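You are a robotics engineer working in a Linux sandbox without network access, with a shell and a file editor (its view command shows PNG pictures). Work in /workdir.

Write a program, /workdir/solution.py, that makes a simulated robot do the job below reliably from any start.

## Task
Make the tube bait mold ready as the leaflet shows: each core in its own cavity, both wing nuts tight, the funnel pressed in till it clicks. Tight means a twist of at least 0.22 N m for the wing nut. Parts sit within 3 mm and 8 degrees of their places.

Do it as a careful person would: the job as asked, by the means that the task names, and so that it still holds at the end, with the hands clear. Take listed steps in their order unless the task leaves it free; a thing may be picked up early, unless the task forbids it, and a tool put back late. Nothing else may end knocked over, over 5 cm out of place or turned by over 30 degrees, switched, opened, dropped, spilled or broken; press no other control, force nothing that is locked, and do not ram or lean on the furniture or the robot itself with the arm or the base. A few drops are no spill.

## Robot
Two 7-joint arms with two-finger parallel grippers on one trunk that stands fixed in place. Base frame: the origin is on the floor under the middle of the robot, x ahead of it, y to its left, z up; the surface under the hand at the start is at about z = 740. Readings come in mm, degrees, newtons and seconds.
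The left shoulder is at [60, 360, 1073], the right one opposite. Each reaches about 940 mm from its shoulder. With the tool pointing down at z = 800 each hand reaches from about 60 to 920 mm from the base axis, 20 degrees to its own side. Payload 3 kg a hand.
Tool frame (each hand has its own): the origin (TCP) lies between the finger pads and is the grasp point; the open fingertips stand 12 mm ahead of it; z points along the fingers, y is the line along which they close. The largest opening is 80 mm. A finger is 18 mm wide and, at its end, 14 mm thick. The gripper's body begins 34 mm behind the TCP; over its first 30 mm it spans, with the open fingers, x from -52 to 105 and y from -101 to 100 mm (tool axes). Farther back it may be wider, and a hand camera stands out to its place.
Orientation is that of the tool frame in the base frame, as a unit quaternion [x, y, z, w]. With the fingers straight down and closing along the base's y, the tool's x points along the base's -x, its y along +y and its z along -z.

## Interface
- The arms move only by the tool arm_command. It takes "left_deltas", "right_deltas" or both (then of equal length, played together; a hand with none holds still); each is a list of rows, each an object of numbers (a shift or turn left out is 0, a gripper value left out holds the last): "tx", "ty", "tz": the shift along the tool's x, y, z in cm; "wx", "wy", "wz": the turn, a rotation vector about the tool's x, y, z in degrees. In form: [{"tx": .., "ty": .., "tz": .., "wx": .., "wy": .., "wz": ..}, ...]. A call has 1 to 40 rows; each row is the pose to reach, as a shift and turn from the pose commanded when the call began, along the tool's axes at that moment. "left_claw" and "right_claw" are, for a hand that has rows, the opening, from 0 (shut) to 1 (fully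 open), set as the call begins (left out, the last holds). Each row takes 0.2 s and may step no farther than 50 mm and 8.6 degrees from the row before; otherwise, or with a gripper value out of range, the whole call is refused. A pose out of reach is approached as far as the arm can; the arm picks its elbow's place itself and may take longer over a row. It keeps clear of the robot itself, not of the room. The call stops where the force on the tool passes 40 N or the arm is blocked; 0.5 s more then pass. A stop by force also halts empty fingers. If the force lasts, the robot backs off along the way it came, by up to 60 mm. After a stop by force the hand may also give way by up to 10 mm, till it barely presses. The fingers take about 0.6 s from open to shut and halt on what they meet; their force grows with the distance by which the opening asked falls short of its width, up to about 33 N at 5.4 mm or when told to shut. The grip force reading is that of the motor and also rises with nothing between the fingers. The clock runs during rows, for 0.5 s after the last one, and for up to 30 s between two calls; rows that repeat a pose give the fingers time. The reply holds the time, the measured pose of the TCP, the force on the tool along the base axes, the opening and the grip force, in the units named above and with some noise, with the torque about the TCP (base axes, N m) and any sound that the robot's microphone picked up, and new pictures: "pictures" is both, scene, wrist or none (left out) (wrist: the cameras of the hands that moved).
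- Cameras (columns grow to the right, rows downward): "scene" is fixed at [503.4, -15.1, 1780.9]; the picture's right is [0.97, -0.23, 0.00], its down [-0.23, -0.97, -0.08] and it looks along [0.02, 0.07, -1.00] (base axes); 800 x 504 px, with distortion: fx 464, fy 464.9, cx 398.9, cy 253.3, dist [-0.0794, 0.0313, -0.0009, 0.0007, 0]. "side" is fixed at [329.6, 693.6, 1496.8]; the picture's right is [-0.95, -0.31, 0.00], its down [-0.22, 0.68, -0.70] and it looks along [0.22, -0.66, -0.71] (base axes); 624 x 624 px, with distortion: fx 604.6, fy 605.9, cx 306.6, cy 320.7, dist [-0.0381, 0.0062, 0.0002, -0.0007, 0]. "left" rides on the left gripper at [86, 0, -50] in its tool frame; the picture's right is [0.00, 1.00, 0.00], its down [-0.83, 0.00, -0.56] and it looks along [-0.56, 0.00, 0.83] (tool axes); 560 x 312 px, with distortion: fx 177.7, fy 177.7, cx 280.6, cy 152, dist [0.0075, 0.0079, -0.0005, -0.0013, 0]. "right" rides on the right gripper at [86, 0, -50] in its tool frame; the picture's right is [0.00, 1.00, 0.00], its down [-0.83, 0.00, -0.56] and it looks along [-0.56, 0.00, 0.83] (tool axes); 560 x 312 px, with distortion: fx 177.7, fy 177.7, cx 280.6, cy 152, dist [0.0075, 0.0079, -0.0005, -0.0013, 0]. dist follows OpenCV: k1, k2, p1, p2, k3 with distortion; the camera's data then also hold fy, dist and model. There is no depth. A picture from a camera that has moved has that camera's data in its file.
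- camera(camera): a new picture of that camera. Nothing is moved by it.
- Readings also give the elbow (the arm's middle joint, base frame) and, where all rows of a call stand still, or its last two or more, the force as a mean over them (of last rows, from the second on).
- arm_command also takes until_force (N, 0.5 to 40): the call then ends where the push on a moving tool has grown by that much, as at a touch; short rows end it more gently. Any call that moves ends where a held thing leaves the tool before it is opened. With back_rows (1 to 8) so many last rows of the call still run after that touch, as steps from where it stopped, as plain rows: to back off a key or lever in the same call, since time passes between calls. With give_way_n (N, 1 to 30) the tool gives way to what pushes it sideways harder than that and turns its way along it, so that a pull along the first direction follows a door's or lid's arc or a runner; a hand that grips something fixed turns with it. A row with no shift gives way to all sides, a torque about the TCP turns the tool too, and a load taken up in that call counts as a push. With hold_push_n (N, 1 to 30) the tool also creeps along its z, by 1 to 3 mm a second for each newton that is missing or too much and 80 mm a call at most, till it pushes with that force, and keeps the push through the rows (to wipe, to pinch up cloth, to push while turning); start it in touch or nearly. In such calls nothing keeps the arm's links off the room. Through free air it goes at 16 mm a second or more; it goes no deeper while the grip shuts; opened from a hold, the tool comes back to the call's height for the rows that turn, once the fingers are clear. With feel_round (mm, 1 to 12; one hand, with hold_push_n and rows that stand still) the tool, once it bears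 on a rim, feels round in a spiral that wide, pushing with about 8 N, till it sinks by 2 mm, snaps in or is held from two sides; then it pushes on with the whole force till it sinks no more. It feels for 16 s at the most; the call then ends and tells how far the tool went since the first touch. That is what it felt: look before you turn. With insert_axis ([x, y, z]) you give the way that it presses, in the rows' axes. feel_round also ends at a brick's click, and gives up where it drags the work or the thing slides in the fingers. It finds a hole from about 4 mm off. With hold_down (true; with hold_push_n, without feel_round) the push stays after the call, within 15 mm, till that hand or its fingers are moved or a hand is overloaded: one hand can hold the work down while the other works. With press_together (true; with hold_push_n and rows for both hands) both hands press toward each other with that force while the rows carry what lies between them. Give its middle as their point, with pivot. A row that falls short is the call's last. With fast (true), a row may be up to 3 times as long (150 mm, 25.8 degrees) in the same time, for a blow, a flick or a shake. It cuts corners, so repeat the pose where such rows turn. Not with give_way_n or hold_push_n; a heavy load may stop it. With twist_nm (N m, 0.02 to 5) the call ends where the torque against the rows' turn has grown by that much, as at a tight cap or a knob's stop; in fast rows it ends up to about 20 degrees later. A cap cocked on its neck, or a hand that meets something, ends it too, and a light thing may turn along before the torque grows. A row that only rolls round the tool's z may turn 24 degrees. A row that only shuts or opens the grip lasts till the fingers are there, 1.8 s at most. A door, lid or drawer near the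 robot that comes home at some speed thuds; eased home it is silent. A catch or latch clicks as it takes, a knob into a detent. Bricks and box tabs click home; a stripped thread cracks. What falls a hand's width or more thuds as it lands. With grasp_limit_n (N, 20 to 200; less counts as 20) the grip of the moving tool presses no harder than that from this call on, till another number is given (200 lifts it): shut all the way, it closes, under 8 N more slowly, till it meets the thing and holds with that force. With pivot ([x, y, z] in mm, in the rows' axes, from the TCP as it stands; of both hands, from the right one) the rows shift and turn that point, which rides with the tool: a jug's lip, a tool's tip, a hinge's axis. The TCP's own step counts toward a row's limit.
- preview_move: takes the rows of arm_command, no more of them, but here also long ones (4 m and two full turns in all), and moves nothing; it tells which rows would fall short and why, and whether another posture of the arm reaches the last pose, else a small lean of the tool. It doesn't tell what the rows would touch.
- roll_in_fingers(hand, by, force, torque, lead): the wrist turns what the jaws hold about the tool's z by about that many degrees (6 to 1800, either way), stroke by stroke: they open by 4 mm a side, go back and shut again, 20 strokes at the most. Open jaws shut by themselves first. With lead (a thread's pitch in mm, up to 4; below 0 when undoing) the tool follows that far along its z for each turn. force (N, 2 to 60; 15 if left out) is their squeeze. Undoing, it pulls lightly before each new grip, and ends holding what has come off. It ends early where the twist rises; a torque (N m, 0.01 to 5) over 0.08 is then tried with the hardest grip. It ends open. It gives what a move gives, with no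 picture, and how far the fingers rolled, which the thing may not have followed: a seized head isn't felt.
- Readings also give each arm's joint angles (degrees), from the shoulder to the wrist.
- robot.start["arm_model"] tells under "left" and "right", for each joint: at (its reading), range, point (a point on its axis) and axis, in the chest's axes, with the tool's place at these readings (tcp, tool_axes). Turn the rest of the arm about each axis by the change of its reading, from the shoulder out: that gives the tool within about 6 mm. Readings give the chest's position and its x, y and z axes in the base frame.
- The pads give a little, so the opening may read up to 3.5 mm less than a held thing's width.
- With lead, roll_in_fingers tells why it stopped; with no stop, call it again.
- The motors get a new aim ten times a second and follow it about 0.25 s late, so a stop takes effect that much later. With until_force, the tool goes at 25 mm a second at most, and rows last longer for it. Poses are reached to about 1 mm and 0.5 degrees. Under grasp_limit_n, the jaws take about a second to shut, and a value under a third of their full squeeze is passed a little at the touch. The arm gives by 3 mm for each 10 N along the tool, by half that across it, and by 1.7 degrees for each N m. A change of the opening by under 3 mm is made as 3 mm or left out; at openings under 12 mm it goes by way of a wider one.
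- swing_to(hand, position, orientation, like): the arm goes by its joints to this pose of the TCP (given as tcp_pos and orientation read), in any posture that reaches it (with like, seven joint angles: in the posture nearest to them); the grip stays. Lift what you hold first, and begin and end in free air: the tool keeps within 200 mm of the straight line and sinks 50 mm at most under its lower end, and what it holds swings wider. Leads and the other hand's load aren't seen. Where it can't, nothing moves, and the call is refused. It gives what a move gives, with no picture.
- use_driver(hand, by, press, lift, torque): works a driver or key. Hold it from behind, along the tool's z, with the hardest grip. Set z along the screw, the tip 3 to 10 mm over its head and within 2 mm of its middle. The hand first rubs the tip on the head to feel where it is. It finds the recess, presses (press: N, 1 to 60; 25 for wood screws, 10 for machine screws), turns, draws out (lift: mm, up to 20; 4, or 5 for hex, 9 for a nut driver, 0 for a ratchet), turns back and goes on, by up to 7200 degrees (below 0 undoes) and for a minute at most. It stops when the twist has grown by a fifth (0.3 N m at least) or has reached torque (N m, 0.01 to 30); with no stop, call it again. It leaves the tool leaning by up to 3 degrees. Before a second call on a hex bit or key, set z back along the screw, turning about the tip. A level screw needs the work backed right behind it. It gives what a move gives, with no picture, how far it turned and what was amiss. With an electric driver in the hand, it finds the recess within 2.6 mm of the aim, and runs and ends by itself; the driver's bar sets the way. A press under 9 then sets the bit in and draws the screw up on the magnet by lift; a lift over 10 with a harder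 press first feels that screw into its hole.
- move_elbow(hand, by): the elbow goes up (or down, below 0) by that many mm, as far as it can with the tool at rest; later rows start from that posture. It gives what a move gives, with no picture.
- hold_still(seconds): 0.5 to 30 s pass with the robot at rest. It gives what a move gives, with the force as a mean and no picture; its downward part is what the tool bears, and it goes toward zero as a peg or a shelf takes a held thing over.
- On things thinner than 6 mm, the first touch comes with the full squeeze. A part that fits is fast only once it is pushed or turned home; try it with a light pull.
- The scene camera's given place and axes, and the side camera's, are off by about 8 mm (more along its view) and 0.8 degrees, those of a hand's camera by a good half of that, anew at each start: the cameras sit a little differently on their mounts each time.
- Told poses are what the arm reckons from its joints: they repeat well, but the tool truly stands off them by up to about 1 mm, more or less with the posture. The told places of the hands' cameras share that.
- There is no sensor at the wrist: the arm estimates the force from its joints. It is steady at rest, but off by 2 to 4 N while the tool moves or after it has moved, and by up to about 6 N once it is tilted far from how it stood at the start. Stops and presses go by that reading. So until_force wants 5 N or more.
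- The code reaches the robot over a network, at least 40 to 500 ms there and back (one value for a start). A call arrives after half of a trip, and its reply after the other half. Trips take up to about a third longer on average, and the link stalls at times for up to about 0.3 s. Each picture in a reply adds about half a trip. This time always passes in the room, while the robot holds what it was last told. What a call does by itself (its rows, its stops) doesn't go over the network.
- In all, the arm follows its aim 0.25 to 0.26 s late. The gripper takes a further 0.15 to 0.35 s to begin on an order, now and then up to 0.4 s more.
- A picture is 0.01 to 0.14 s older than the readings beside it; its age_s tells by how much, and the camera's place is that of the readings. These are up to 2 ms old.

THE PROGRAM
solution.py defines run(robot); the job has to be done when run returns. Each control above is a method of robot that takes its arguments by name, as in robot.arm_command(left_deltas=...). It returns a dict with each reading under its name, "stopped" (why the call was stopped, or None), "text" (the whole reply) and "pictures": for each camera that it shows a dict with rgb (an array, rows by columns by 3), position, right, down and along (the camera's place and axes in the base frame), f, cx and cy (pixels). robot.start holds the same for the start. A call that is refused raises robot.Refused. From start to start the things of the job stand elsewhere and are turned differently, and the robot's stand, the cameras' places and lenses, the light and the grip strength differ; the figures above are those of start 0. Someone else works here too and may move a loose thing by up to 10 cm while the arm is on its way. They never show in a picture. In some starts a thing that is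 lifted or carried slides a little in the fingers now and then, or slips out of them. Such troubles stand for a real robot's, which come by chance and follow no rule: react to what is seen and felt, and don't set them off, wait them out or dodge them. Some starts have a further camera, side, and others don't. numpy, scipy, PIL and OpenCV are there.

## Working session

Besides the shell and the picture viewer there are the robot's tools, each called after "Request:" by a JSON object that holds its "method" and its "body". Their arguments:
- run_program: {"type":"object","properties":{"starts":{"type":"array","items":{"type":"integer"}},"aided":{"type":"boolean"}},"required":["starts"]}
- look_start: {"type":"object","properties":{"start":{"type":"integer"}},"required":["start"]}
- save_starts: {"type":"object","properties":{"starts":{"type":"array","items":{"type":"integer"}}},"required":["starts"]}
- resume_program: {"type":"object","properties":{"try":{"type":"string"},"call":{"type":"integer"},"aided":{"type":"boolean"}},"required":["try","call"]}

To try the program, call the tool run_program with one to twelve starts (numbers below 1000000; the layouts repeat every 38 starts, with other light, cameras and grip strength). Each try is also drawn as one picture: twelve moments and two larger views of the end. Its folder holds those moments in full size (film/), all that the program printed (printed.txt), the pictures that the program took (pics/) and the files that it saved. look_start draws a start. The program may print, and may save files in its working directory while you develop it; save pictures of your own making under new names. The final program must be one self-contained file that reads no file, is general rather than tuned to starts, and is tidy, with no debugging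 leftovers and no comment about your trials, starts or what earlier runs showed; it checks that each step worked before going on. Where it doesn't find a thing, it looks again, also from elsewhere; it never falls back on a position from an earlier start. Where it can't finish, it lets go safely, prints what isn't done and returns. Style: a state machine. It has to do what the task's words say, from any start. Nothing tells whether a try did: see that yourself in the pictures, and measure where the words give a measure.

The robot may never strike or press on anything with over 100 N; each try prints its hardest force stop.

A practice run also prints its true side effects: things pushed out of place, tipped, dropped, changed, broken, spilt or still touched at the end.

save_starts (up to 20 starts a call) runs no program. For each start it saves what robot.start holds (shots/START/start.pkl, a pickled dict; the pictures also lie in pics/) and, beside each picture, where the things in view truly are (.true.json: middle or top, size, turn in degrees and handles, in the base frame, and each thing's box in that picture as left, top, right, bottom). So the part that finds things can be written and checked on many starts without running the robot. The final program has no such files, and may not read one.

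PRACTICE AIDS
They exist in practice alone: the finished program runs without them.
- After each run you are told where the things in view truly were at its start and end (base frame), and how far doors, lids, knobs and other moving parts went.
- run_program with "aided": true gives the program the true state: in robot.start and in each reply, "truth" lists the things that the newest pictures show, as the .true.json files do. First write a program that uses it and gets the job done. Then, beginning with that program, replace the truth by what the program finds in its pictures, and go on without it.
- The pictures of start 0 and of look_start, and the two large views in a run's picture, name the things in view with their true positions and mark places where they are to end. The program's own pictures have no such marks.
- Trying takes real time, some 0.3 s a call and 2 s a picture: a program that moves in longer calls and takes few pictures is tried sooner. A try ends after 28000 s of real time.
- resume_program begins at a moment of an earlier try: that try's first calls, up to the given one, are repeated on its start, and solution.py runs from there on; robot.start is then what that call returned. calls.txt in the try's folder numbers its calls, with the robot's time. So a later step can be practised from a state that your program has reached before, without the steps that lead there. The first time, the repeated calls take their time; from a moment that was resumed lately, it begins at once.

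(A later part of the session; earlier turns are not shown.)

```bash
cd /workdir && cat src/30_views.py src/40_finding.py
```

```text
# ---------------------------------------------------------------- pictures

def finger_solids(opening):
    inner = opening / 2
    tip = box((-9, 9), (inner, inner + 14), (12,))
    root = box((-11, 11), (inner, inner + 28), (-40,))
    return [np.vstack([tip, root]) * (1, side, 1) for side in (1, -1)]


def sample(image, pixels):
    """Bilinear look-up at a two-dimensional array of pixels."""
    pixels = pixels.astype(np.float32)
    return cv2.remap(image, pixels[..., 0], pixels[..., 1], cv2.INTER_LINEAR)


def tints(rgb):
    """log(red / green), log(blue / green) and log brightness."""
    logs = np.log(cv2.GaussianBlur(np.float32(rgb), (0, 0), 0.7) + 8)
    return np.dstack([logs[..., 0] - logs[..., 1], logs[..., 2] - logs[..., 1], logs.mean(2)])


class Camera:
    """What is known about one hand's camera."""

    def __init__(self, picture, tool):
        told = pose(picture['position'], np.column_stack([picture[k] for k in ('right', 'down', 'along')]))
        self.told_mount = inverse(tool) @ told
        self.mount_error = np.zeros(6)
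        self.table_tint = np.zeros(3, np.float32)

    @property
    def mount(self):
        return self.told_mount @ pose(self.mount_error[:3], turn(self.mount_error[3:]))

    def learn_table(self, views):
        """Takes the greenest colour in the views as the table's."""
        colours = np.vstack([tints(view.rgb)[::3, ::3].reshape(-1, 3) for view in views])
        greenness = -(2 * colours[:, 0] + colours[:, 1])
        self.table_tint = np.median(colours[greenness > np.percentile(greenness, 95) - 0.2], 0)

    def learn_mount(self, views):
        """A first correction of the mount, from where the open fingers' pads show."""
        self.mount_error = np.zeros(6)
        mean = dict(views[0].picture, rgb=np.mean([view.rgb for view in views], 0))
        pads = View(mean, self, pose(), None)
        shifts = grid(*[np.arange(-15, 15.1, 1.25)] * 3)
        shift = shifts[np.argmax(support(trace(PADS_SHAPE, pose(), pads), pads, shifts))]
        found = refine(PADS_SHAPE, pose(shift), [pads], (5, 5, 5, 0.01, 0.01, 0.01))
        self.mount_error[:3] = -found[:3, 3] @ self.told_mount[:3, :3]


class View:
    """A picture from a hand's camera."""

    def __init__(self, picture, camera, tool, opening):
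        self.picture, self.camera, self.tool, self.opening = picture, camera, tool, opening
        self.rgb = picture['rgb']
        self.focus = np.array([picture['f'], picture.get('fy', picture['f'])])
        self.middle = np.array([picture['cx'], picture['cy']])
        self.distortion = picture.get('dist', np.zeros(5))
        self.fresh, self.earlier = np.float32(1), None

    @property
    def frame(self):
        return self.tool @ self.camera.mount

    def project(self, points):
        frame = self.frame
        local = (points - frame[:3, 3]) @ frame[:3, :3]
        x, y = (np.clip(local[..., k] / np.maximum(local[..., 2], 1), -3, 3) for k in (0, 1))
        k1, k2, p1, p2, k3 = self.distortion
        r2 = x * x + y * y
        gain = 1 + r2 * (k1 + r2 * (k2 + r2 * k3))
        bent = [x * gain + 2 * p1 * x * y + p2 * (r2 + 2 * x * x), y * gain + p1 * (r2 + 2 * y * y) + 2 * p2 * x * y]
        return np.stack(bent, -1) * self.focus + self.middle

    def slopes(self, points):
        """Pixels of points, and how they move for each mm along the base axes."""
        pixels = self.project(points[:, None] + np.vstack([np.zeros(3), np.eye(3) * 0.1]))
        return pixels[:, 0], (pixels[:, 1:] - pixels[:, :1]) / 0.1

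    def cover(self, solids):
        """The pixels that convex solids cover."""
        mask = np.zeros(self.rgb.shape[:2], np.uint8)
        for corners in solids:
            cv2.fillConvexPoly(mask, cv2.convexHull(np.round(self.project(corners) * 8).astype(np.int32)), 1, shift=3)
        return mask

    @cached_property
    def free(self):
        """1 where the hand itself is not in the way."""
        fingers = [] if self.opening is None else finger_solids(self.opening)
        hidden = self.cover([carry(self.tool, corners) for corners in fingers])
        if fingers:
            hidden[int(0.88 * len(hidden)):] = 1
        hidden[0] = hidden[:, 0] = hidden[:, -1] = 1
        return 1 - cv2.dilate(hidden, np.ones((5, 5), np.uint8)).astype(np.float32)

    def without(self, solids):
        """This view with the pixels left out that solids cover."""
        other = copy.copy(self)
        other.free = self.free * (1 - cv2.dilate(self.cover(solids), np.ones((5, 5), np.uint8)))
        return other

    def besides(self, things):
        """This view with known things blanked, all but their broad grey faces, on which something else may lie."""
        known = np.zeros(self.rgb.shape[:2], np.uint8)
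        for thing in things:
            shape, line = thing.kind.shape, trace(thing.kind.shape, thing.pose, self)
            parts = [corners for corners, paint in shape.solids if paint or np.ptp(corners, axis=0).max() < 60]
            known |= self.cover([carry(thing.pose, corners) for corners in parts + shape.rims])
            along = line.normals[:, ::-1] * (1, -1) * line.lengths[:, None] / 2
            cv2.polylines(known, np.int32(np.stack([line.pixels - along, line.pixels + along], 1).round()), False, 1)
        other = copy.copy(self)
        other.fresh = 1 - cv2.dilate(known, np.ones((3, 3), np.uint8)).astype(np.float32)
        return other

    def ground(self):
        """The picture without its small things or, if there is an earlier one from here, without its new things."""
        if self.earlier is None:
            return cv2.medianBlur(self.rgb, 2 * int(np.clip(3000 / (self.frame[2, 3] - TABLE), 8, 30)) + 1)
        before = cv2.convertScaleAbs(self.earlier.rgb, alpha=np.median((self.rgb + 1.0) / (self.earlier.rgb + 1.0)))
        return np.clip(self.rgb, cv2.erode(before, None), cv2.dilate(before, None))

    def wiped(self, things):
        """This view as it would be without some small things."""
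        covered = cv2.dilate(self.cover([solid for thing in things for solid in thing.solids]), np.ones((9, 9), np.uint8))
        picture = dict(self.picture, rgb=np.where(covered[..., None], self.ground(), self.rgb))
        return View(picture, self.camera, self.tool, self.opening)

    @lru_cache(12)
    def paint(self, name):
        """How much each pixel looks like a paint. 'odd' is whatever stands out from the ground."""
        if name == 'odd':
            apart = (tints(self.rgb) - tints(self.ground())) * np.float32((3, 2, 1))
            return 1 - 1 / (1 + np.einsum('ijk,ijk->ij', apart, apart) / 0.25 ** 2)
        red, blue, light = cv2.split(tints(self.rgb) - self.camera.table_tint)
        if name == 'paper':
            return self.paint('grey') * np.clip(1 + 2.5 * light, 0, 1)
        (red_from, blue_from), (red_to, blue_to), width = PAINTS[name]
        red, blue, red_span, blue_span = red - red_from, blue - blue_from, red_to - red_from, blue_to - blue_from
        along = np.clip((red * red_span + blue * blue_span) / (red_span ** 2 + blue_span ** 2), 0, 1)
        return 1 / (1 + (((red - along * red_span) ** 2 + (blue - along * blue_span) ** 2) / width ** 2) ** 2)

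    @lru_cache(5)
    def gradients(self):
        """Colour gradients along columns and rows, relative to the brightness there."""
        smooth = cv2.GaussianBlur(np.float32(self.rgb), (0, 0), 0.6)
        level = cv2.GaussianBlur(smooth.mean(2), (0, 0), 4)[..., None] + 25
        return [cv2.Scharr(smooth, -1, *order) / 32 / level for order in ((1, 0), (0, 1))]

    @lru_cache(8)
    def edges(self):
        """The edges' doubled direction at each pixel, as a vector that is 1 long for a clear edge."""
        gx, gy = self.gradients()
        field = cv2.GaussianBlur(np.dstack([(gx * gx - gy * gy).sum(2), (2 * gx * gy).sum(2)]), (0, 0), 0.5)
        return field / (np.linalg.norm(field, axis=2, keepdims=True) + 0.05 ** 2) * (self.free * self.fresh)[..., None]


@dataclass
class Trace:
    """The outline that a shape would show in a view."""
    points: np.ndarray
    pixels: np.ndarray
    slopes: np.ndarray
    normals: np.ndarray
    lengths: np.ndarray
    bounding: np.ndarray
    paints: np.ndarray


def trace(shape, where, view):
    seen, bounding = shape.outline(spot(inverse(where), view.frame[:3, 3]))
    points = carry(where, shape.points[seen])
    pixels, slopes = view.slopes(points)
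    spans = np.einsum('ni,nij->nj', shape.spans[seen] @ where[:3, :3].T, slopes)
    outward = np.einsum('ni,nij->nj', (shape.lefts[seen] + shape.rights[seen]) @ where[:3, :3].T, slopes)
    normals = unit(spans[:, ::-1] * (1, -1))
    normals *= np.where(np.sum(normals * outward, 1) < 0, -1, 1)[:, None]
    fields = points, pixels, slopes, normals, np.linalg.norm(spans, axis=1), bounding, shape.paints[seen]
    keep = sample(view.free, pixels[None])[0] > 0.99 if len(seen) else []
    return Trace(*(field[keep] for field in fields))


def support(line, view, shifts=np.zeros((1, 3))):
    """For each shift of an outline, whole or point by point: how many pixels lie along edges and bound its own paint."""
    if not len(line.points):
        return np.zeros(shifts.shape[-2])
    nx, ny = line.normals.T
    doubled = np.column_stack([nx * nx - ny * ny, 2 * nx * ny]) * line.lengths[:, None]
    pixels = line.pixels[:, None] + shifts @ line.slopes
    total = np.einsum('nsk,nk->s', sample(view.edges(), pixels), doubled)
    for paint in set(line.paints[line.bounding]) - {''}:
        own = line.bounding & (line.paints == paint)
        inside, outside = (sample(view.paint(paint), pixels[own] + step * line.normals[own, None]) for step in (-1.5, 1.8))
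        total += line.lengths[own] @ (inside - outside)
    return total


def edge_offsets(line, view, reach):
    """How far along its normal each outline point has to go to meet an edge, and that edge's weight."""
    steps = np.arange(-reach - 0.5, reach + 0.75, 0.5)
    pixels = line.pixels[:, None] + steps[:, None] * line.normals[:, None]
    along_x, along_y = (sample(gradient, pixels) for gradient in view.gradients())
    nx, ny = line.normals.T[:, :, None, None]
    across = np.linalg.norm(along_x * nx + along_y * ny, axis=2)
    along = np.linalg.norm(along_y * nx - along_x * ny, axis=2)
    before, middle, after = across[:, :-2], across[:, 1:-1], across[:, 2:]
    strength = np.clip(across - along, 0, None)[:, 1:-1] * (middle >= np.maximum(before, after))
    strength = strength / (strength + 0.08) * (sample(view.free, pixels)[:, 1:-1] > 0.99)
    best = np.argmax(strength * np.exp(-0.7 * (steps[1:-1] / reach) ** 2), 1)
    before, middle, after, strength = (a[np.arange(len(best)), best] for a in (before, middle, after, strength))
    fraction = np.clip(0.5 * (before - after) / np.minimum(before - 2 * middle + after, -1e-6), -0.5, 0.5)
    return steps[best + 1] + 0.5 * fraction, strength


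MOUNT_PLAY = np.array([4, 4, 4, 0.5, 0.5, 0.5])


def refine(shape, where, views, play, basis=None, reaches=(4, 3, 2, 2), cameras=()):
    """Moves a shape till its outline lies on the pictures' edges.

    play is how far it may be off along and about the axes of basis. The mounts of the
    given cameras are fitted along with it.
    """
    basis = pose(where[:3, 3]) if basis is None else basis
    local = inverse(basis) @ where
    stiffness = np.concatenate([play] + [MOUNT_PLAY] * len(cameras)) ** -2.0
    state = np.concatenate([np.zeros(6)] + [camera.mount_error for camera in cameras])
    for reach in reaches:
        rows, offsets, weights = [np.zeros((0, len(state)))], [[]], [[]]
        for view in views:
            line = trace(shape, where, view)
            if len(line.points) < 4:
                continue
            offset, strength = edge_offsets(line, view, reach)
            pull = np.einsum('nij,nj->ni', line.slopes, line.normals)
            row = np.zeros((len(pull), len(state)))
            row[:, :6] = leverage(pull, line.points, basis[:3, 3] + basis[:3, :3] @ state[:3], basis[:3, :3])
            if view.camera in cameras:
                first = 6 + 6 * cameras.index(view.camera)
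                row[:, first:first + 6] = -leverage(pull, line.points, view.frame[:3, 3], view.frame[:3, :3])
            rows.append(row)
            offsets.append(offset)
            weights.append(strength * line.lengths / 2)
        rows, offsets, weights = np.vstack(rows), np.concatenate(offsets), np.concatenate(weights)
        change = np.zeros(len(state))
        for tolerance in (reach, reach / 2, reach / 3.5):
            trust = weights / (1 + ((offsets - rows @ change) / tolerance) ** 2) ** 2
            change = np.linalg.solve(rows.T @ (trust[:, None] * rows) + np.diag(stiffness),
                                     rows.T @ (trust * offsets) - stiffness * state)
        state += change
        where = basis @ pose(state[:3], turn(state[3:6])) @ local
        for index, camera in enumerate(cameras):
            camera.mount_error = state[6 + 6 * index:12 + 6 * index].copy()
    return where


def leverage(pull, points, pivot, axes):
    """Pixels that outline points move for each mm along, and each degree about, the axes."""
    return np.hstack([pull @ axes, np.radians(np.cross(points - pivot, pull) @ axes)])


# ---------------------------------------------------------------- finding things

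CELL = 2.0
CHART_CORNER = np.array([100.0, -850.0])
CHART_SIZE = (560, 850)
FAINT, CLEAR, SURE = 0.3, 0.42, 0.75


@dataclass(eq=False)
class Thing:
    kind: Kind
    pose: np.ndarray
    quality: float = 0.0
    score: float = 0.0

    @property
    def centre(self):
        return self.kind.centre(self.pose)

    @property
    def solids(self):
        return [carry(self.pose, corners) for corners, _ in self.kind.shape.solids]


def chart_places():
    return grid(*map(np.arange, CHART_SIZE)).reshape(*CHART_SIZE, 2) * CELL + CHART_CORNER


def cell_of(xy):
    return np.clip(np.round((np.asarray(xy)[..., :2] - CHART_CORNER) / CELL).astype(int), 0, np.array(CHART_SIZE) - 1)


def look_up(chart, xy):
    cells = cell_of(xy)
    return chart[cells[..., 0], cells[..., 1]]


def heights(solids):
    """A chart of the highest top over each place of the table."""
    chart = np.full(CHART_SIZE, TABLE, np.float32)
    for corners in sorted(solids, key=lambda corners: corners[:, 2].max()):
        outline = np.round((corners[:, 1::-1] - CHART_CORNER[::-1]) / CELL * 8).astype(np.int32)
        cv2.fillConvexPoly(chart, cv2.convexHull(outline), float(corners[:, 2].max()), shift=3)
    return chart


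def disc(radius):
    return cv2.getStructuringElement(cv2.MORPH_ELLIPSE, (2 * round(radius / CELL) + 1,) * 2)


class Mosaic:
    """Views laid onto a chart of the table at given heights."""

    def __init__(self, views, level):
        strips = np.array_split(np.dstack([chart_places(), np.broadcast_to(level, CHART_SIZE)]), 8)
        self.views, self.pixels, self.sharpness = views, [], []
        for view in views:
            self.pixels.append(np.vstack([np.clip(view.project(strip), -9, 9999).round().astype(np.int16) for strip in strips]))
            distance = np.vstack([np.linalg.norm(strip - view.frame[:3, 3], axis=2) for strip in strips])
            self.sharpness.append(np.float16((300 / distance) ** 3))

    def chart(self, paint, known=(), whole=False):
        """How much of a paint the views agree on at each place, leaving out known things."""
        total, weights = np.zeros(CHART_SIZE, np.float32), np.full(CHART_SIZE, 0.02, np.float32)
        for view, pixels, sharpness in zip(self.views, self.pixels, self.sharpness):
            if whole:
                free = view.without([solid for thing in known for solid in thing.solids]).free
            else:
                free = view.free * view.besides(known).fresh
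            free, painted = (cv2.remap(image, pixels, None, cv2.INTER_NEAREST) for image in (free, view.paint(paint)))
            total += free * sharpness * painted
            weights += free * sharpness
        return total / weights


def peaks(chart, count, apart):
    """The highest places of a chart that lie apart from each other, with their values."""
    chart = chart.copy()
    for _ in range(count):
        row, column = np.unravel_index(np.argmax(chart), chart.shape)
        yield np.array([row, column]) * CELL + CHART_CORNER, chart[row, column]
        cv2.circle(chart, (int(column), int(row)), round(apart / CELL), -9, -1)


def table_area(mosaic):
    """The chart's cells that belong to the green table top."""
    green = cv2.morphologyEx((mosaic.chart('table') > 0.6).astype(np.uint8), cv2.MORPH_OPEN, disc(12))
    patches = cv2.findContours(green, cv2.RETR_EXTERNAL, cv2.CHAIN_APPROX_SIMPLE)[0]
    area = np.zeros(CHART_SIZE, np.uint8)
    if patches:
        cv2.fillConvexPoly(area, cv2.convexHull(max(patches, key=cv2.contourArea)), 1)
    return area


def slabs(inside, around, area, size, yaws, count, open_back=False):
    """Places and yaws where a rectangle of one chart lies in a frame of the other."""
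    half = np.array(size) / 2
    reach = np.arange(-round(np.hypot(*half) / CELL) - 10, round(np.hypot(*half) / CELL) + 11) * CELL
    offsets = grid(reach, reach).reshape(len(reach), len(reach), 2)
    responses = []
    for yaw in yaws:
        local = offsets @ turn(yaw * Z)[:2, :2]
        margin = (np.abs(local) - half).max(2)
        frame = (margin > 2) & (margin < 14) & ~(open_back & (local[..., 1] > half[1]))
        body, frame = (mask.astype(np.float32) / mask.sum() for mask in (margin < 0, frame))
        responses.append(cv2.filter2D(inside, -1, body) * (cv2.filter2D(around, -1, frame) + 0.1))
    best = np.argmax(responses, 0)
    return [(place, yaws[look_up(best, place)]) for place, _ in peaks(np.max(responses, 0) * area, count, 80)]


def judge(kind, where, views):
    lines = [trace(kind.shape, where, view) for view in views]
    total = sum(support(line, view)[0] for line, view in zip(lines, views))
    length = sum(line.lengths.sum() for line in lines)
    return Thing(kind, where, total / (length + 20), total - 0.3 * length)


def locate(kind, place, level, views, reach, yaws=None, rests=None):
    """The resting pose within reach of a place that the views bear out best."""
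    steps = np.linspace(-reach, reach, 2 * min(round(reach / 1.3), 9) + 1)
    shifts = grid(steps, steps, (0,))
    guesses = []
    for rest in rests or kind.rests:
        for yaw in np.arange(0, max(rest.period, 1), 15) if yaws is None else yaws:
            where = kind.resting(rest, *place[:2], level, yaw)
            lines = [trace(kind.shape, where, view) for view in views]
            scores = sum(support(line, view, shifts) - 0.3 * line.lengths.sum() for line, view in zip(lines, views))
            guesses.append((scores.max(), pose(shifts[scores.argmax()]) @ where, yaw, rest))
    found = []
    for _, where, yaw, rest in sorted(guesses, key=lambda guess: -guess[0])[:5]:
        play = 4, 4, 0.4, 0.1, rest.roll + 0.1, 10 if rest.period else 0.1
        where = refine(kind.shape, where, views, play, pose(kind.centre(where), turn(yaw * Z)), (3, 2, 2))
        found.append(judge(kind, where, views))
    return max(found, key=lambda thing: thing.score)


def settled(kind, where, views):
    """The match near a pose, which may be off in every way."""
    return judge(kind, refine(kind.shape, where, views, (3, 3, 4, 10, 10, 10), pose(kind.centre(where))), views)


def blob_middle(kind, place, level, views):
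    """The point over a place at which the views agree on a patch of a kind's paint."""
    reach, rise = (40, 70) if kind is LID else (14, 26)
    levels = np.arange(TABLE + 4, level + rise, 2)
    points = grid(*[np.arange(-reach, reach + 1, 2) + middle for middle in place[:2]], levels)
    total = np.zeros(len(points))
    for view in views:
        blur = 6 * view.focus[0] / math.dist(view.frame[:3, 3], points.mean(0))
        patches = cv2.GaussianBlur(view.paint(kind.blob[0]) * view.free, (0, 0), blur)
        total += np.log(0.1 + sample(patches, view.project(points.reshape(-1, len(levels), 3))).ravel())
    return points[total.argmax()]


def locate_leaning(kind, place, level, views):
    """The pose near a place, in any attitude, that the views bear out best."""
    rng = np.random.default_rng(0)

    def improved(where, spread):
        pivot = spot(where, kind.blob[1])
        shifts, turns = rng.normal(0, spread, (2, 250, 3)) * np.array([2.5, 6])[:, None, None]
        scores = 0
        for view in views:
            line = trace(kind.shape, where, view)
            moves = shifts + np.cross(np.radians(turns), line.points[:, None] - pivot)
            scores = scores + support(line, view, moves) - 0.3 * line.lengths.sum()
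        best = scores.argmax()
        return scores[best], pose(pivot + shifts[best], turn(turns[best])) @ pose(-pivot) @ where

    guesses = pose(blob_middle(kind, place, level, views), kind.attitudes) @ pose(-kind.blob[1])
    for spread, count in (1, 60), (0.6, 20), (0.3, 8):
        ranked = sorted((improved(where, spread) for where in guesses), key=lambda guess: -guess[0])
        guesses = [where for _, where in ranked[:count]]
    return max((settled(kind, where, views) for where in guesses), key=lambda thing: thing.score)


def levels_near(floor, place):
    return {look_up(floor, place[:2] + step) for step in grid((-12, 0, 12), (-12, 0, 12))}


def locate_resting(thing, level, views):
    yaws = heading(thing.pose) + grid((0, 180), (-4, -2, 0, 2, 4)).sum(1) if thing.kind.radius > 60 else None
    return locate(thing.kind, thing.centre, level, views, 11, yaws)


def locate_again(thing, floor, views):
    """A thing that is known roughly, from close views. It may lean on something, most readily on a step."""
    kind, level = thing.kind, look_up(floor, thing.centre)
    resting = locate_resting(thing, level, views)
    found = [settled(kind, where, views) for where in (resting.pose, thing.pose)]
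    if max(match.quality for match in found + [resting]) < SURE:
        found.append(locate_leaning(kind, spot(thing.pose, kind.blob[1]), level, views))
    leaning = max(found, key=lambda match: match.score)
    leaning.pose[2, 3] += max(TABLE - np.vstack(leaning.solids)[:, 2].min(), 0)
    margin = 0.05 if len(levels_near(floor, thing.centre)) > 1 else 0.15
    return leaning if leaning.quality > resting.quality + margin else resting


def best_views(views, point, count):
    """The nearest views that show a point."""
    showing = [view for view in views if sample(view.free, view.project(np.reshape(point, (1, 1, 3))))[0, 0] > 0.99]
    return sorted(showing, key=lambda view: np.linalg.norm(view.frame[:3, 3] - point))[:count]


def find_leaflet(mosaic, area):
    """The leaflet, by the strip of paper at its foot with bare table before it."""
    table, found = mosaic.chart('table'), []
    paper = np.minimum(2 * mosaic.chart('paper'), 1 - table)
    for place, yaw in slabs(paper, table, cv2.dilate(area, disc(40)), (420, 24), np.arange(-134, -45, 4), 6, True):
        if all(match.quality < SURE for match in found):
            found.append(locate(LEAFLET, place, TABLE, mosaic.views, 22, yaw + np.arange(-6, 7, 2)))
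    return max(found, key=lambda thing: thing.quality)


def find_slab(kind, mosaic, area, known):
    """The best match for a flat, oblong kind of thing."""
    size, found = np.ptp(kind.shape.solids[0][0], axis=0)[:2], []
    if kind is MOLD:
        size = np.ptp(kind.shape.solids[1][0], axis=0)[:2]
    inside = mosaic.chart(kind.paint, known, whole=True)
    for place, yaw in slabs(inside, mosaic.chart('table'), area, size, np.arange(0, 180, 10), 3):
        yaws = [yaw + flip + step for flip in np.arange(0, kind.rests[0].period, 180) for step in range(-9, 10, 3)]
        near = best_views(mosaic.views, np.append(place, TABLE), 4) or mosaic.views
        found.append(locate(kind, place, TABLE, near, 14, yaws))
    return max(found, key=lambda thing: thing.quality)


def find_lid(mosaic, area, known):
    """The upper half, lying flat or else leaning, in which case it is found by its knob."""
    lid = find_slab(LID, mosaic, area, known)
    if lid.quality < SURE:
        knobs = cv2.GaussianBlur(Mosaic(mosaic.views, TABLE + 50).chart('knob', known) * area, (0, 0), 8 / CELL)
        for place, _ in peaks(knobs, 4, 50):
            near = best_views(mosaic.views, np.append(place, TABLE + 50), 4)
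            if near and lid.quality < SURE:
                lid = max(lid, locate_leaning(LID, place, TABLE + PLATE, near), key=lambda thing: thing.quality)
    return lid


def find_parts(kind, count, mosaic, area, floor, known):
    """Matches for a small kind of thing, one at each of the so many strongest patches of its paint."""
    chart = cv2.GaussianBlur(mosaic.chart(kind.paint, known) * area, (0, 0), (3 if kind is PIN else 5) / CELL)
    for place, value in peaks(chart, count, 18 if kind is PIN else 22):
        level = look_up(floor, place)
        near = best_views(mosaic.views, np.append(place, level + 8), 3)
        if value > 0.08 and near:
            near = [view.besides(known) for view in near] if kind is PIN else near
            found, levels = [locate(kind, place, level, near, 8)], levels_near(floor, place)
            if kind is PIN and len(levels) > 1:
                found.append(locate_leaning(kind, place, max(levels), near))
            yield max(found, key=lambda thing: thing.score)


def shows_through(thing, behind, where, views):
    """How plainly those edges of a shape show that a thing before it ought to hide."""
    total = length = 0
    for view in views:
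        line = trace(behind, where, view)
        if len(line.points):
            hidden = sample(cv2.erode(view.cover(thing.solids), np.ones((3, 3), np.uint8)), line.pixels[None])[0] > 0
            line = Trace(*(field[hidden] for field in vars(line).values()))
            total, length = total + support(line, view)[0], length + line.lengths.sum()
    return total / (length + 3)


def locate_held(kind, where, view):
    """A held thing, which may have slid down a little or turned between the pads."""
    drops = np.outer(np.arange(-8, 3, 2), Z)
    drop = drops[np.argmax(support(trace(kind.shape, where, view), view, drops) * (1 - 0.02 * np.abs(drops[:, 2])))]
    closing = view.tool[:3, 1]
    across = unit(np.cross(closing, Z))
    basis = pose(view.tool[:3, 3] + drop, np.column_stack([across, closing, np.cross(across, closing)]))
    return judge(kind, refine(kind.shape, pose(drop) @ where, [view], (0.6, 0.4, 0.7, 0.7, 3, 1.5), basis), [view])
```

```bash
cd /workdir && cat src/50_arm.py src/60_room.py src/70_plans.py
```

```text
# ---------------------------------------------------------------- the arms

DOWN = np.diag([-1.0, 1.0, -1.0])
WIDE = 80.0
FULL_STRETCH = 0.996


def tool_axes(yaw, pitch=0):
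    """Fingers down, turned by yaw; pitch raises the camera's side."""
    return turn(np.multiply.outer(yaw, Z)) @ DOWN @ turn(np.multiply.outer(pitch, Y))


def lean_of(where):
    """The level rotation vector that tips the fingers from straight down to where they point."""
    pointing = where[..., :3, 2]
    return unit(np.cross(-Z, pointing)) * angle_between(-Z, pointing)[..., None]


def backed_off(where, height):
    """The tool as nearly straight above as it can be without shifting along the fingers' closing line."""
    return pose(np.multiply.outer(height, unit(Z - where[2, 1] * where[:3, 1]))) @ where


def line_to(start, goal, step, turn_step=6.0):
    """Evenly spaced poses from just after start to goal."""
    shift, spin = goal[:3, 3] - start[:3, 3], turn_vector(goal[:3, :3] @ start[:3, :3].T)
    count = max(1, math.ceil(np.linalg.norm(shift) / step), math.ceil(np.linalg.norm(spin) / turn_step))
    shares = np.arange(1, count + 1)[:, None] / count
    return list(pose(start[:3, 3] + shares * shift, turn(shares * spin) @ start[:3, :3]))


class Chain:
    """An arm's joints, to tell beforehand what it reaches and where its links will be."""

    def __init__(self, model, chest):
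        self.at, self.limits = np.array(model['at']), np.array(model['range'])
        self.points = carry(chest, np.array(model['point']))
        self.axes = unit(np.array(model['axis'])) @ chest[:3, :3].T
        self.tool = chest @ pose(model['tcp'], np.array(model['tool_axes']).T)
        self.shoulder = self.points[0]
        self.sense = np.sign(self.axes[0, 2])

    def bearing(self, position):
        return np.degrees(np.arctan2(position[..., 1] - self.shoulder[1], position[..., 0] - self.shoulder[0]))

    def middle_yaw(self, position):
        return self.bearing(position) - self.sense * self.limits[6].mean()

    def yaw_of(self, where):
        """The tool's yaw, counted within the sweep of the last joint."""
        level = turn(-lean_of(where)) @ where[..., :3, :3] @ DOWN
        middle = self.middle_yaw(where[..., :3, 3])
        return middle + wrap(heading(level) - middle)

    def stretch(self, goals):
        """The share of their length to which upper arm and forearm have to stretch."""
        elbow, wrist = self.points[3:5]
        hand, shoulder = spot(inverse(self.tool), wrist), spot(inverse(goals), self.shoulder)
        across = np.linalg.norm(shoulder[..., :2], axis=-1) - np.linalg.norm(hand[:2])
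        return np.hypot(across, shoulder[..., 2] - hand[2]) / (math.dist(self.shoulder, elbow) + math.dist(elbow, wrist))

    def forward(self, angles):
        moved, points, axes = pose(np.zeros((len(angles), 3))), [], []
        for point, axis, change in zip(self.points, self.axes, (angles - self.at).T):
            points.append(spot(moved, point))
            axes.append(moved[:, :3, :3] @ axis)
            spin = turn(change[:, None] * axis)
            moved = moved @ pose(point - spin @ point, spin)
        return moved @ self.tool, np.stack(points, 1), np.stack(axes, 1)

    def upright(self, goals):
        """Joint angles with the elbow up that bring the tool near each goal."""
        bearing = self.bearing(goals[:, :3, 3])
        angles = np.tile([0.0, 30, 0, 95, 0, 55, 0], (len(goals), 1))
        angles[:, 0], angles[:, 6] = self.sense * bearing, self.sense * (bearing - self.yaw_of(goals))
        return angles

    def solve(self, goals):
        """For each goal: how strained the posture is (infinite out of reach), and the joints' places."""
        angles = self.upright(goals)
        for _ in range(14):
            tool, points, axes = self.forward(angles)
            spin = turn_vector(goals[:, :3, :3] @ np.swapaxes(tool[:, :3, :3], 1, 2))
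            error = np.hstack([goals[:, :3, 3] - tool[:, :3, 3], 4 * spin])
            effect = np.dstack([np.radians(np.cross(axes, tool[:, None, :3, 3] - points)), 4 * axes])
            step = (effect @ np.linalg.solve(np.swapaxes(effect, 1, 2) @ effect + 0.05 * np.eye(6), error[..., None]))[..., 0]
            angles += step * 20 / np.maximum(np.abs(step).max(1, keepdims=True), 20)
        room = np.minimum(angles - self.limits[:, 0], self.limits[:, 1] - angles).min(1)
        room = np.minimum(room, 174 - np.abs(self.yaw_of(goals) - self.middle_yaw(goals[:, :3, 3])))
        stretch = self.stretch(goals)
        strain = np.clip(1 - room / 30, 0, None) ** 2 + 3 * np.clip((stretch - 0.9) * 10, 0, None) ** 4
        strain += np.clip(np.abs(angles[:, 4]) / 60 - 0.5, 0, None) ** 2
        return np.where((np.abs(error).max(1) < 4) & (room > 6) & (stretch < FULL_STRETCH), strain, np.inf), points


class Arm:
    """One arm with its gripper and camera. Moves are given as poses in the base frame."""

    def __init__(self, robot, side):
        self.robot, self.side, self.reply = robot, side, robot.start
        chest = pose(robot.start['chest position'], np.array(robot.start['chest axes']).T)
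        self.chain = Chain(robot.start['arm_model'][side], chest)
        self.camera = Camera(robot.start['pictures'][side], self.pose)
        self.outward = np.sign(self.chain.shoulder[1])
        self.park = pose(self.chain.shoulder * (1, 1, 0) + (340, 130 * self.outward, TABLE + 290), DOWN)
        self.mold, self.first_views = None, []
        self.clicked = False

    def read(self, name):
        return self.reply[f'{self.side}_{name}']

    @property
    def pose(self):
        return pose(self.read('tcp_pos'), Rotation.from_quat(self.read('orientation')).as_matrix())

    @property
    def opening(self):
        return self.read('grip_width')

    @property
    def swivel(self):
        """How far the elbow has drifted to the side, as it does when the hand turns."""
        return abs(self.read('joint angles')[2])

    def raise_elbow(self):
        self.reply = self.robot.move_elbow(hand=self.side, by=300)

    def swing_to_park(self):
        quaternion = Rotation.from_matrix(self.park[:3, :3]).as_quat()
        self.reply = self.robot.swing_to(hand=self.side, position=self.park[:3, 3].tolist(), orientation=quaternion.tolist(),
                                         like=self.chain.upright(self.park[None])[0].tolist())

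    def rows(self, poses):
        steps = inverse(self.pose) @ np.array(poses)
        values = np.hstack([steps[:, :3, 3] / 10, turn_vector(steps[:, :3, :3])])
        return [dict(zip(('tx', 'ty', 'tz', 'wx', 'wy', 'wz'), map(float, row))) for row in values]

    def command(self, poses, opening=None, **options):
        options[f'{self.side}_deltas'] = self.rows(poses)
        if opening is not None:
            options[f'{self.side}_claw'] = float(np.clip(opening / WIDE, 0, 1))
        self.reply = self.robot.arm_command(**options)
        self.clicked |= any(line.startswith('heard') and ('snap' in line or 'click' in line)
                            for line in self.reply['text'].splitlines())
        return not self.reply['stopped']

    def follow(self, poses):
        """Goes through closely spaced poses; False if it was stopped or fell short."""
        for first in range(0, len(poses), 24):
            piece = poses[first:first + 24]
            for rest in piece, piece[-1:]:
                if not self.command(line_to(self.pose, rest[0], 45, 8) + rest[1:]):
                    return False
                miss = np.linalg.norm(self.pose[:3, 3] - piece[-1][:3, 3])
                if miss < 2.5:
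                    break
            if miss > 6:
                return False
        return True

    def slide(self, goal, step):
        return self.follow(line_to(self.pose, goal, step))

    def lower(self, poses, force):
        """Goes through poses till it touches something."""
        for first in range(0, len(poses), 36):
            if not self.command(line_to(self.pose, poses[first], 45, 8) + list(poses[first + 1:first + 36]), until_force=force):
                break

    def feel_in(self, width, force):
        self.command([self.pose] * 2, hold_push_n=force, feel_round=width, insert_axis=(-self.pose[2, :3]).tolist())

    def roll(self, yaw, step, advance=0.0, **options):
        """Turns the upright tool about its own axis to a yaw, advancing along it; False if it was stopped."""
        angle = float(self.chain.yaw_of(self.pose) - yaw)
        count = max(1, math.ceil(abs(angle) / step))
        options[f'{self.side}_deltas'] = [{'wz': angle * k / count, 'tz': advance / 10 * k / count} for k in range(1, count + 1)]
        self.reply = self.robot.arm_command(**options)
        return not self.reply['stopped']

    def twist(self):
        """The mean torque about the vertical that the tool bears at rest."""
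        readings = []
        for _ in range(3):
            self.command([self.pose])
            readings.append(self.read('wrist_torque')[2])
        return np.mean(readings)

    def grip(self, opening):
        self.command([self.pose] * 2, opening)

    def look(self):
        self.command([self.pose] * 2, pictures='wrist')
        return View(self.reply['pictures'][self.side], self.camera, self.pose, self.opening)

    def between(self, start, goal, step):
        """Poses from just after start to goal that turn the way the wrist can."""
        ends = np.array([start, goal])
        places, leans, yaws = ends[:, :3, 3], lean_of(ends), self.chain.yaw_of(ends)
        spin = np.hypot(yaws[1] - yaws[0], np.linalg.norm(leans[1] - leans[0]))
        count = max(1, math.ceil(np.linalg.norm(places[1] - places[0]) / step), math.ceil(spin / 6))
        places, leans, yaws = (np.linspace(*values, count + 1)[1:] for values in (places, leans, yaws))
        return list(pose(places, turn(leans) @ tool_axes(yaws)))


# ---------------------------------------------------------------- room to move

def spaced(low, high, step):
    return np.linspace(low, high, max(2, math.ceil((high - low) / step) + 1))


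def box_faces(lows, highs, step):
    points = grid(*[spaced(low, high, step) for low, high in zip(lows, highs)])
    return points[(np.isclose(points, lows) | np.isclose(points, highs)).any(1)]


def finger_points(narrowest, widest):
    """Points of the space that the fingers sweep between two openings."""
    layers = [grid(spaced(-half, half, 4.5), spaced(narrowest / 2, widest / 2 + thick, 4.5), (z,))
              for z, half, thick in ((12, 9, 14), (5, 9, 15), (-3, 9, 16), (-14, 10, 20), (-26, 11, 25))]
    return np.vstack([layer * (1, side, 1) for layer in layers for side in (1, -1)])


BODY_POINTS = np.vstack([
    grid(spaced(-20, 20, 14), spaced(-101, 101, 14), (-34,)),
    grid((-51, -36, 36, 51), spaced(-101, 101, 14), (-41.5,)),
    grid((-51, 51), spaced(-101, 101, 14), (-56, -72, -100)),
    grid(spaced(63, 87, 12), (-18, -6, 6, 18), (-41.5,)),
    grid((105,), (-18, -6, 6, 18), (-59, -80)),
])
LEAFLET_STAND = np.array([(x, y, z) for x in (-210, 210) for y, z in ((0, -5), (134, 265), (193, -5))])
LEAFLET_PLANES = ConvexHull(LEAFLET_STAND).equations


class Room:
    """The space that the things on the table leave to a hand, above a least height."""

    def __init__(self, things, least=TABLE):
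        self.leaflets = [thing for thing in things if thing.kind is LEAFLET]
        self.tops = heights([solid for thing in things if thing.kind is not LEAFLET for solid in thing.solids]).clip(least)
        self.near, self.wide = cv2.dilate(self.tops, disc(2.5)), cv2.dilate(self.tops, disc(10))

    @staticmethod
    def sunk(chart, poses, points):
        placed = carry(poses, points)
        return (look_up(chart, placed) - placed[..., 2]).max(-1)

    def depth(self, poses, narrowest, widest):
        """How far each pose would have to rise for the hand to be clear; below 0 it is clear."""
        return np.maximum(self.sunk(self.near, poses, finger_points(narrowest, widest)) + 0.6,
                          self.sunk(self.wide, poses, BODY_POINTS) + 2.5)

    def leaflet_gap(self, points):
        gaps = [(carry(inverse(thing.pose), points) @ LEAFLET_PLANES[:, :3].T + LEAFLET_PLANES[:, 3]).max(-1)
                for thing in self.leaflets]
        return np.min(gaps + [np.full(points.shape[:-1], 1000.0)], 0)

    def hand_gap(self, poses, opening, load=np.zeros((0, 3))):
        """The room that a hand and its load have to spare before the leaflet."""
        tips = np.vstack([finger_points(opening, opening)[::3], load])
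        return np.minimum(self.leaflet_gap(carry(poses, tips)).min(1), self.leaflet_gap(carry(poses, BODY_POINTS[::2])).min(1) - 7)

    def strain(self, arm, poses, opening, load=np.zeros((0, 3))):
        """The strain of each pose for an arm; infinite out of reach or too near the leaflet."""
        if not len(poses):
            return np.zeros(0)
        strain, joints = arm.chain.solve(poses)
        forearm = joints[:, [4]] + np.array([0, 0.25, 0.5])[:, None] * (joints[:, [3]] - joints[:, [4]])
        links = np.hstack([carry(poses, grid((0,), (0,), (-125, -170, -215, -250))), forearm])
        gap = np.minimum(self.hand_gap(poses, opening, load), self.leaflet_gap(links).min(1) - 69)
        return np.where(gap > 0, strain + np.clip(1 - gap / 23, 0, None), np.inf)

    def route(self, arm, start, goal, opening, held=None):
        """Poses that lead up, across over everything and down to the goal; None if there is no way."""
        load = np.zeros((0, 3)) if held is None else carry(held.pose, held.kind.skin)
        body = np.vstack([BODY_POINTS, finger_points(arm.opening, arm.opening), finger_points(opening, opening), load])
        step = 30 if held is None else 22
        for pull, upright in (0, 0), (50, 0), (0, 1), (110, 0), (190, 0), (110, 1):
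            stops = [pose(end[:3, 3] - np.clip(end[0, 3] - 380, 0, pull) * X, turn(-upright * lean_of(end)) @ end[:3, :3])
                     for end in (start, goal)]
            stops = [start] + stops + [goal]
            across = np.array([start] + [where for a, b in zip(stops, stops[1:]) if not np.allclose(a, b)
                                         for where in arm.between(a, b, step)])
            lift = self.sunk(np.maximum(self.wide, TABLE + 40), across, body) + (9 if held else 16)
            across[:, 2, 3] = np.maximum(across[:, 2, 3], (across[:, 2, 3] + lift).max())
            climb, descent = line_to(start, across[0], 14), line_to(across[-1], goal, 12)
            if np.isfinite(self.strain(arm, across[min(2, len(across) - 1):], opening, load[::4])).all():
                return climb + list(across) + [across[-1]] + descent
        return None

    def viewpoints(self, arm, target, distance, best_pitch):
        """Tool poses from which the camera has a target in plain view, and how awkward each one is."""
        yaw, pitch, below, farther = grid(range(-180, 180, 20), (-35, -17, 0, 18), (0, 0.25), (1, 1.3, 1.7)).T
        axes, mount = tool_axes(yaw, pitch), arm.camera.mount
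        rays = unit(mount[:3, 2] + below[:, None] * mount[:3, 1]) * (distance * farther)[:, None]
        poses = pose(target - (axes @ (mount[:3, 3] + rays)[..., None])[..., 0], axes)
        sight = target + unit(spot(poses, mount[:3, 3]) - target)[:, None] * np.arange(30, distance, 4)[:, None]
        hidden = (look_up(self.tops, sight) > sight[..., 2]).any(1) | (self.leaflet_gap(sight) < 3).any(1)
        strain = np.full(len(poses), np.inf)
        clear = self.depth(poses, WIDE, WIDE) < -10
        strain[clear] = self.strain(arm, poses[clear], WIDE)
        return poses, strain + 3 * hidden + below + 3 * (farther - 1) + np.abs(pitch - best_pitch) / 30


# ---------------------------------------------------------------- plans

BACK_OFF = 35.0
LET_FALL = 5.0
MOVE_COST = 1.5
POOR_COST = 6.5
SURE_LEAN = 47.5


@dataclass
class Plan:
    """One move of a thing: by which arm and grasp, from which tool pose, to which pose of the thing."""
    arm: Arm
    grasp: Grasp
    pick: np.ndarray
    cost: float
    goal: np.ndarray = None
    seats: bool = False


def awkwardness(room, arm, poses, grasps, limit=400):
    """How awkward each tool pose is with its grasp; infinite where it cannot be taken."""
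    lean, slant = np.linalg.norm(lean_of(poses), axis=1), np.abs(poses[:, 2, 1])
    possible = (lean < 53) & (slant < 0.34) & (arm.chain.stretch(poses) < FULL_STRETCH)
    cost = np.where(possible, (lean / 45) ** 2 + 2 * slant, np.inf)
    widths = np.array([grasp.width for grasp in grasps])
    for width in np.unique(widths):
        same = np.flatnonzero((widths == width) & np.isfinite(cost))
        for rows in (same[first:first + 500] for first in range(0, len(same), 500)):
            clear = (room.depth(poses[rows], width, width + GAPE) < 0) & (room.hand_gap(poses[rows], width + GAPE) > 0)
            cost[rows] += np.where(clear, 0.5 * (room.depth(poses[rows], width, width + GAPE + 12) > 0), np.inf)
    cost += [grasp.cost for grasp in grasps]
    rows = np.flatnonzero(np.isfinite(cost))
    rows = np.random.default_rng(0).permutation(rows)
    rows = rows[np.argsort(cost[rows] // 1.0, kind='stable')]
    cost[rows[limit:]] = np.inf
    rows = rows[:limit]
    for width in np.unique(widths[rows]):
        same = rows[widths[rows] == width]
        cost[same] += room.strain(arm, poses[same], width + GAPE)
        same = same[np.isfinite(cost[same])]
        cost[same] += 0.3 * room.strain(arm, raised(poses[same], BACK_OFF + 10), width + GAPE)
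    return cost


def easiest(room, arm, places, grasps):
    """For each grasp: the cost of the easiest of the places, and that place."""
    poses = places[:, None] @ np.array([grasp.tool for grasp in grasps])
    cost = awkwardness(room, arm, poses.reshape(-1, 4, 4), grasps * len(places)).reshape(len(places), -1)
    return cost.min(0), places[cost.argmin(0)]


def lies_flat(kind, where):
    """A lying nut rocks on its hub, so that a wing tip may be as low as the table."""
    return kind is NUT and abs(where[2, 2]) < 0.5


def levelled(kind, where):
    """A lying nut is grasped as if its wings lay level."""
    if not lies_flat(kind, where):
        return where
    return where @ pose(axes=turn(-np.degrees(np.arctan(where[2, 0] / where[2, 1])) * Z))


def set_down_poses(kind, goals, tools):
    """The goals tipped a little toward an upright hand, no farther than the thing falls back by itself."""
    lean = lean_of(goals @ tools)
    ease = np.clip(np.linalg.norm(lean, axis=-1, keepdims=True) - 30, 0, kind.settles)
    tipped = pose(goals[..., :3, 3], turn(-unit(lean) * ease) @ goals[..., :3, :3])
    tipped[..., 2, 3] += (carry(goals, kind.shape.corners)[..., 2].min(-1)
                          - carry(tipped, kind.shape.corners)[..., 2].min(-1))
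    return tipped


class Planner:
    """Finds the next move that brings a thing to its seat, by way of the table where one move will not do."""

    def __init__(self, kind, arms, room, area, seat, rng):
        self.kind, self.arms, self.room, self.area, self.rng = kind, arms, room, area, rng
        self.seats = seat @ (spins(24) if kind is NUT else kind.twins)

    def plan(self, where, favourite=None, jitter=0.0, fewest=0, patient=True):
        """The cheapest next move. It keeps to the favourite arm if it can; jitter varies the choice of grasp.

        fewest moves have to come before the seating one; if patient, one more is made where that is easier.
        """
        def bias(arm):
            return self.rng.uniform(0, jitter) + 1.2 * (favourite not in (None, arm))

        found = []
        for moves in range(fewest, 4):
            if not found or patient and moves == found[0][0] + 1 and found[0][1].cost > MOVE_COST * moves:
                found += [(moves, plan) for plan in self.search(levelled(self.kind, where), moves, bias)[:1]]
        if found:
            return min((plan for _, plan in found), key=lambda plan: plan.cost)
        return self.shift(where, self.picks(where[None], self.kind.loose_grasps(where), bias))

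    def shift(self, where, picks):
        """The easiest way to put it in a roomy place, lying as it did."""
        foot = carry(where, self.kind.shape.corners)[:, 2].min()
        shifts = self.stopovers(picks, [pose(np.append(-self.kind.centre(where)[:2], -foot)) @ where])
        return next(filter(self.passable, sorted(shifts, key=lambda plan: plan.cost)), None)

    def search(self, where, moves, bias=lambda arm: 0):
        """The best first moves after which the thing is seated in so many more, costed with those."""
        kind = self.kind
        picks = self.picks(where @ kind.twins, [grasp for grasp in kind.grasps if moves or grasp.seats], bias)
        if not moves:
            plans = sorted(self.seatings(picks), key=lambda plan: plan.cost)
            return list(itertools.islice(filter(self.passable, plans[:12]), 1))
        attitudes = [kind.resting(rest, 0, 0, 0, 0) for rest in kind.rests if rest.moves == moves - 1]
        plans = sorted(self.stopovers(picks, attitudes, LET_FALL * (moves > 1)), key=lambda plan: plan.cost)
        plans = plans[:(12, 16, 4)[moves - 1]]
        whole = (replace(plan, cost=plan.cost + MOVE_COST + after.cost)
                 for plan in filter(self.passable, plans) for after in self.search(plan.goal, moves - 1)[:1])
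        return sorted(itertools.islice(whole, 4 - moves), key=lambda plan: plan.cost)

    def passable(self, plan):
        """Whether the arm finds its way to the thing, and on with it."""
        put = raised(plan.goal @ plan.grasp.tool, BACK_OFF / 2)
        held = Thing(self.kind, inverse(plan.grasp.tool))
        return (self.room.route(plan.arm, plan.pick, put, plan.grasp.width, held)
                and self.room.route(plan.arm, plan.arm.park, raised(plan.pick, BACK_OFF), plan.grasp.width + GAPE))

    def picks(self, places, grasps, bias):
        found = []
        for arm in self.arms if grasps else ():
            costs, chosen = easiest(self.room, arm, places, grasps)
            tools = chosen @ np.array([grasp.tool for grasp in grasps])
            costs += np.linalg.norm(lean_of(tools), axis=1) > SURE_LEAN
            found += [Plan(arm, grasp, tool, cost + bias(arm)) for grasp, tool, cost in zip(grasps, tools, costs) if np.isfinite(cost)]
        return found

    def seatings(self, picks):
        for arm in self.arms:
            own = [pick for pick in picks if pick.arm is arm]
            if own:
                costs, goals = easiest(self.room, arm, self.seats, [pick.grasp for pick in own])
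                yield from (replace(pick, goal=goal, seats=True, cost=pick.cost + cost)
                            for pick, cost, goal in zip(own, costs, goals) if np.isfinite(cost))

    def free_places(self, origin):
        """Roomy places on the table, near the seat, the arms and where the thing comes from."""
        places = grid(*[np.arange(0, size, 5) for size in CHART_SIZE]) * CELL + CHART_CORNER
        bare = cv2.distanceTransform((self.room.tops <= TABLE).astype(np.uint8), cv2.DIST_L2, 5) * CELL
        inland = cv2.distanceTransform(self.area, cv2.DIST_L2, 5) * CELL
        gap = np.minimum(look_up(bare, places), self.room.leaflet_gap(np.insert(places, 2, TABLE + 60, 1)) - 20)
        gap = np.minimum(gap, look_up(inland, places) * 1.5 - 40) - self.kind.radius
        reach = np.max([np.linalg.norm(places - arm.chain.shoulder[:2], axis=1) for arm in self.arms], 0)
        merit = np.minimum(gap, 100) - 0.12 * np.linalg.norm(places - origin[:2], axis=1)
        merit -= 0.3 * np.clip(reach - 720, 0, None) + 0.1 * np.linalg.norm(places - self.seats[0, :2, 3], axis=1)
        merit = np.where(gap > 12, merit + self.rng.uniform(0, 8, len(merit)), -np.inf)
        for _ in range(5):
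            place = places[merit.argmax()]
            if np.isfinite(merit.max()):
                yield place
            merit[np.linalg.norm(places - place, axis=1) < 90] = -np.inf

    def stopovers(self, picks, attitudes, fall=0):
        """For each roomy place, arm and attitude of the thing: the easiest ways to put it there, or let it fall so far."""
        if not picks:
            return
        for rank, place in enumerate(self.free_places(picks[0].pick[:3, 3])):
            for arm, attitude in itertools.product(self.arms, attitudes):
                own = [pick for pick in picks if pick.arm is arm]
                if not own:
                    continue
                goals = np.repeat(pose(np.append(place, TABLE)) @ spins(12) @ attitude, len(own), 0)
                plans = own * 12
                tools = np.array([plan.grasp.tool for plan in plans])
                eased = set_down_poses(self.kind, goals, tools)
                costs = awkwardness(self.room, arm, raised(eased @ tools, fall), [plan.grasp for plan in plans], 200)
                costs += [plan.cost for plan in plans]
                costs += 0.25 * rank + angle_between(eased[:, :3, 2], goals[:, :3, 2]) / 20
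                by_yaw = costs.reshape(12, -1)
                for row in sorted((third + by_yaw[third:third + 4].min(1).argmin() for third in (0, 4, 8))):
                    best = row * len(own) + by_yaw[row].argmin()
                    if np.isfinite(costs[best]):
                        yield replace(plans[best], goal=goals[best], cost=costs[best])
```

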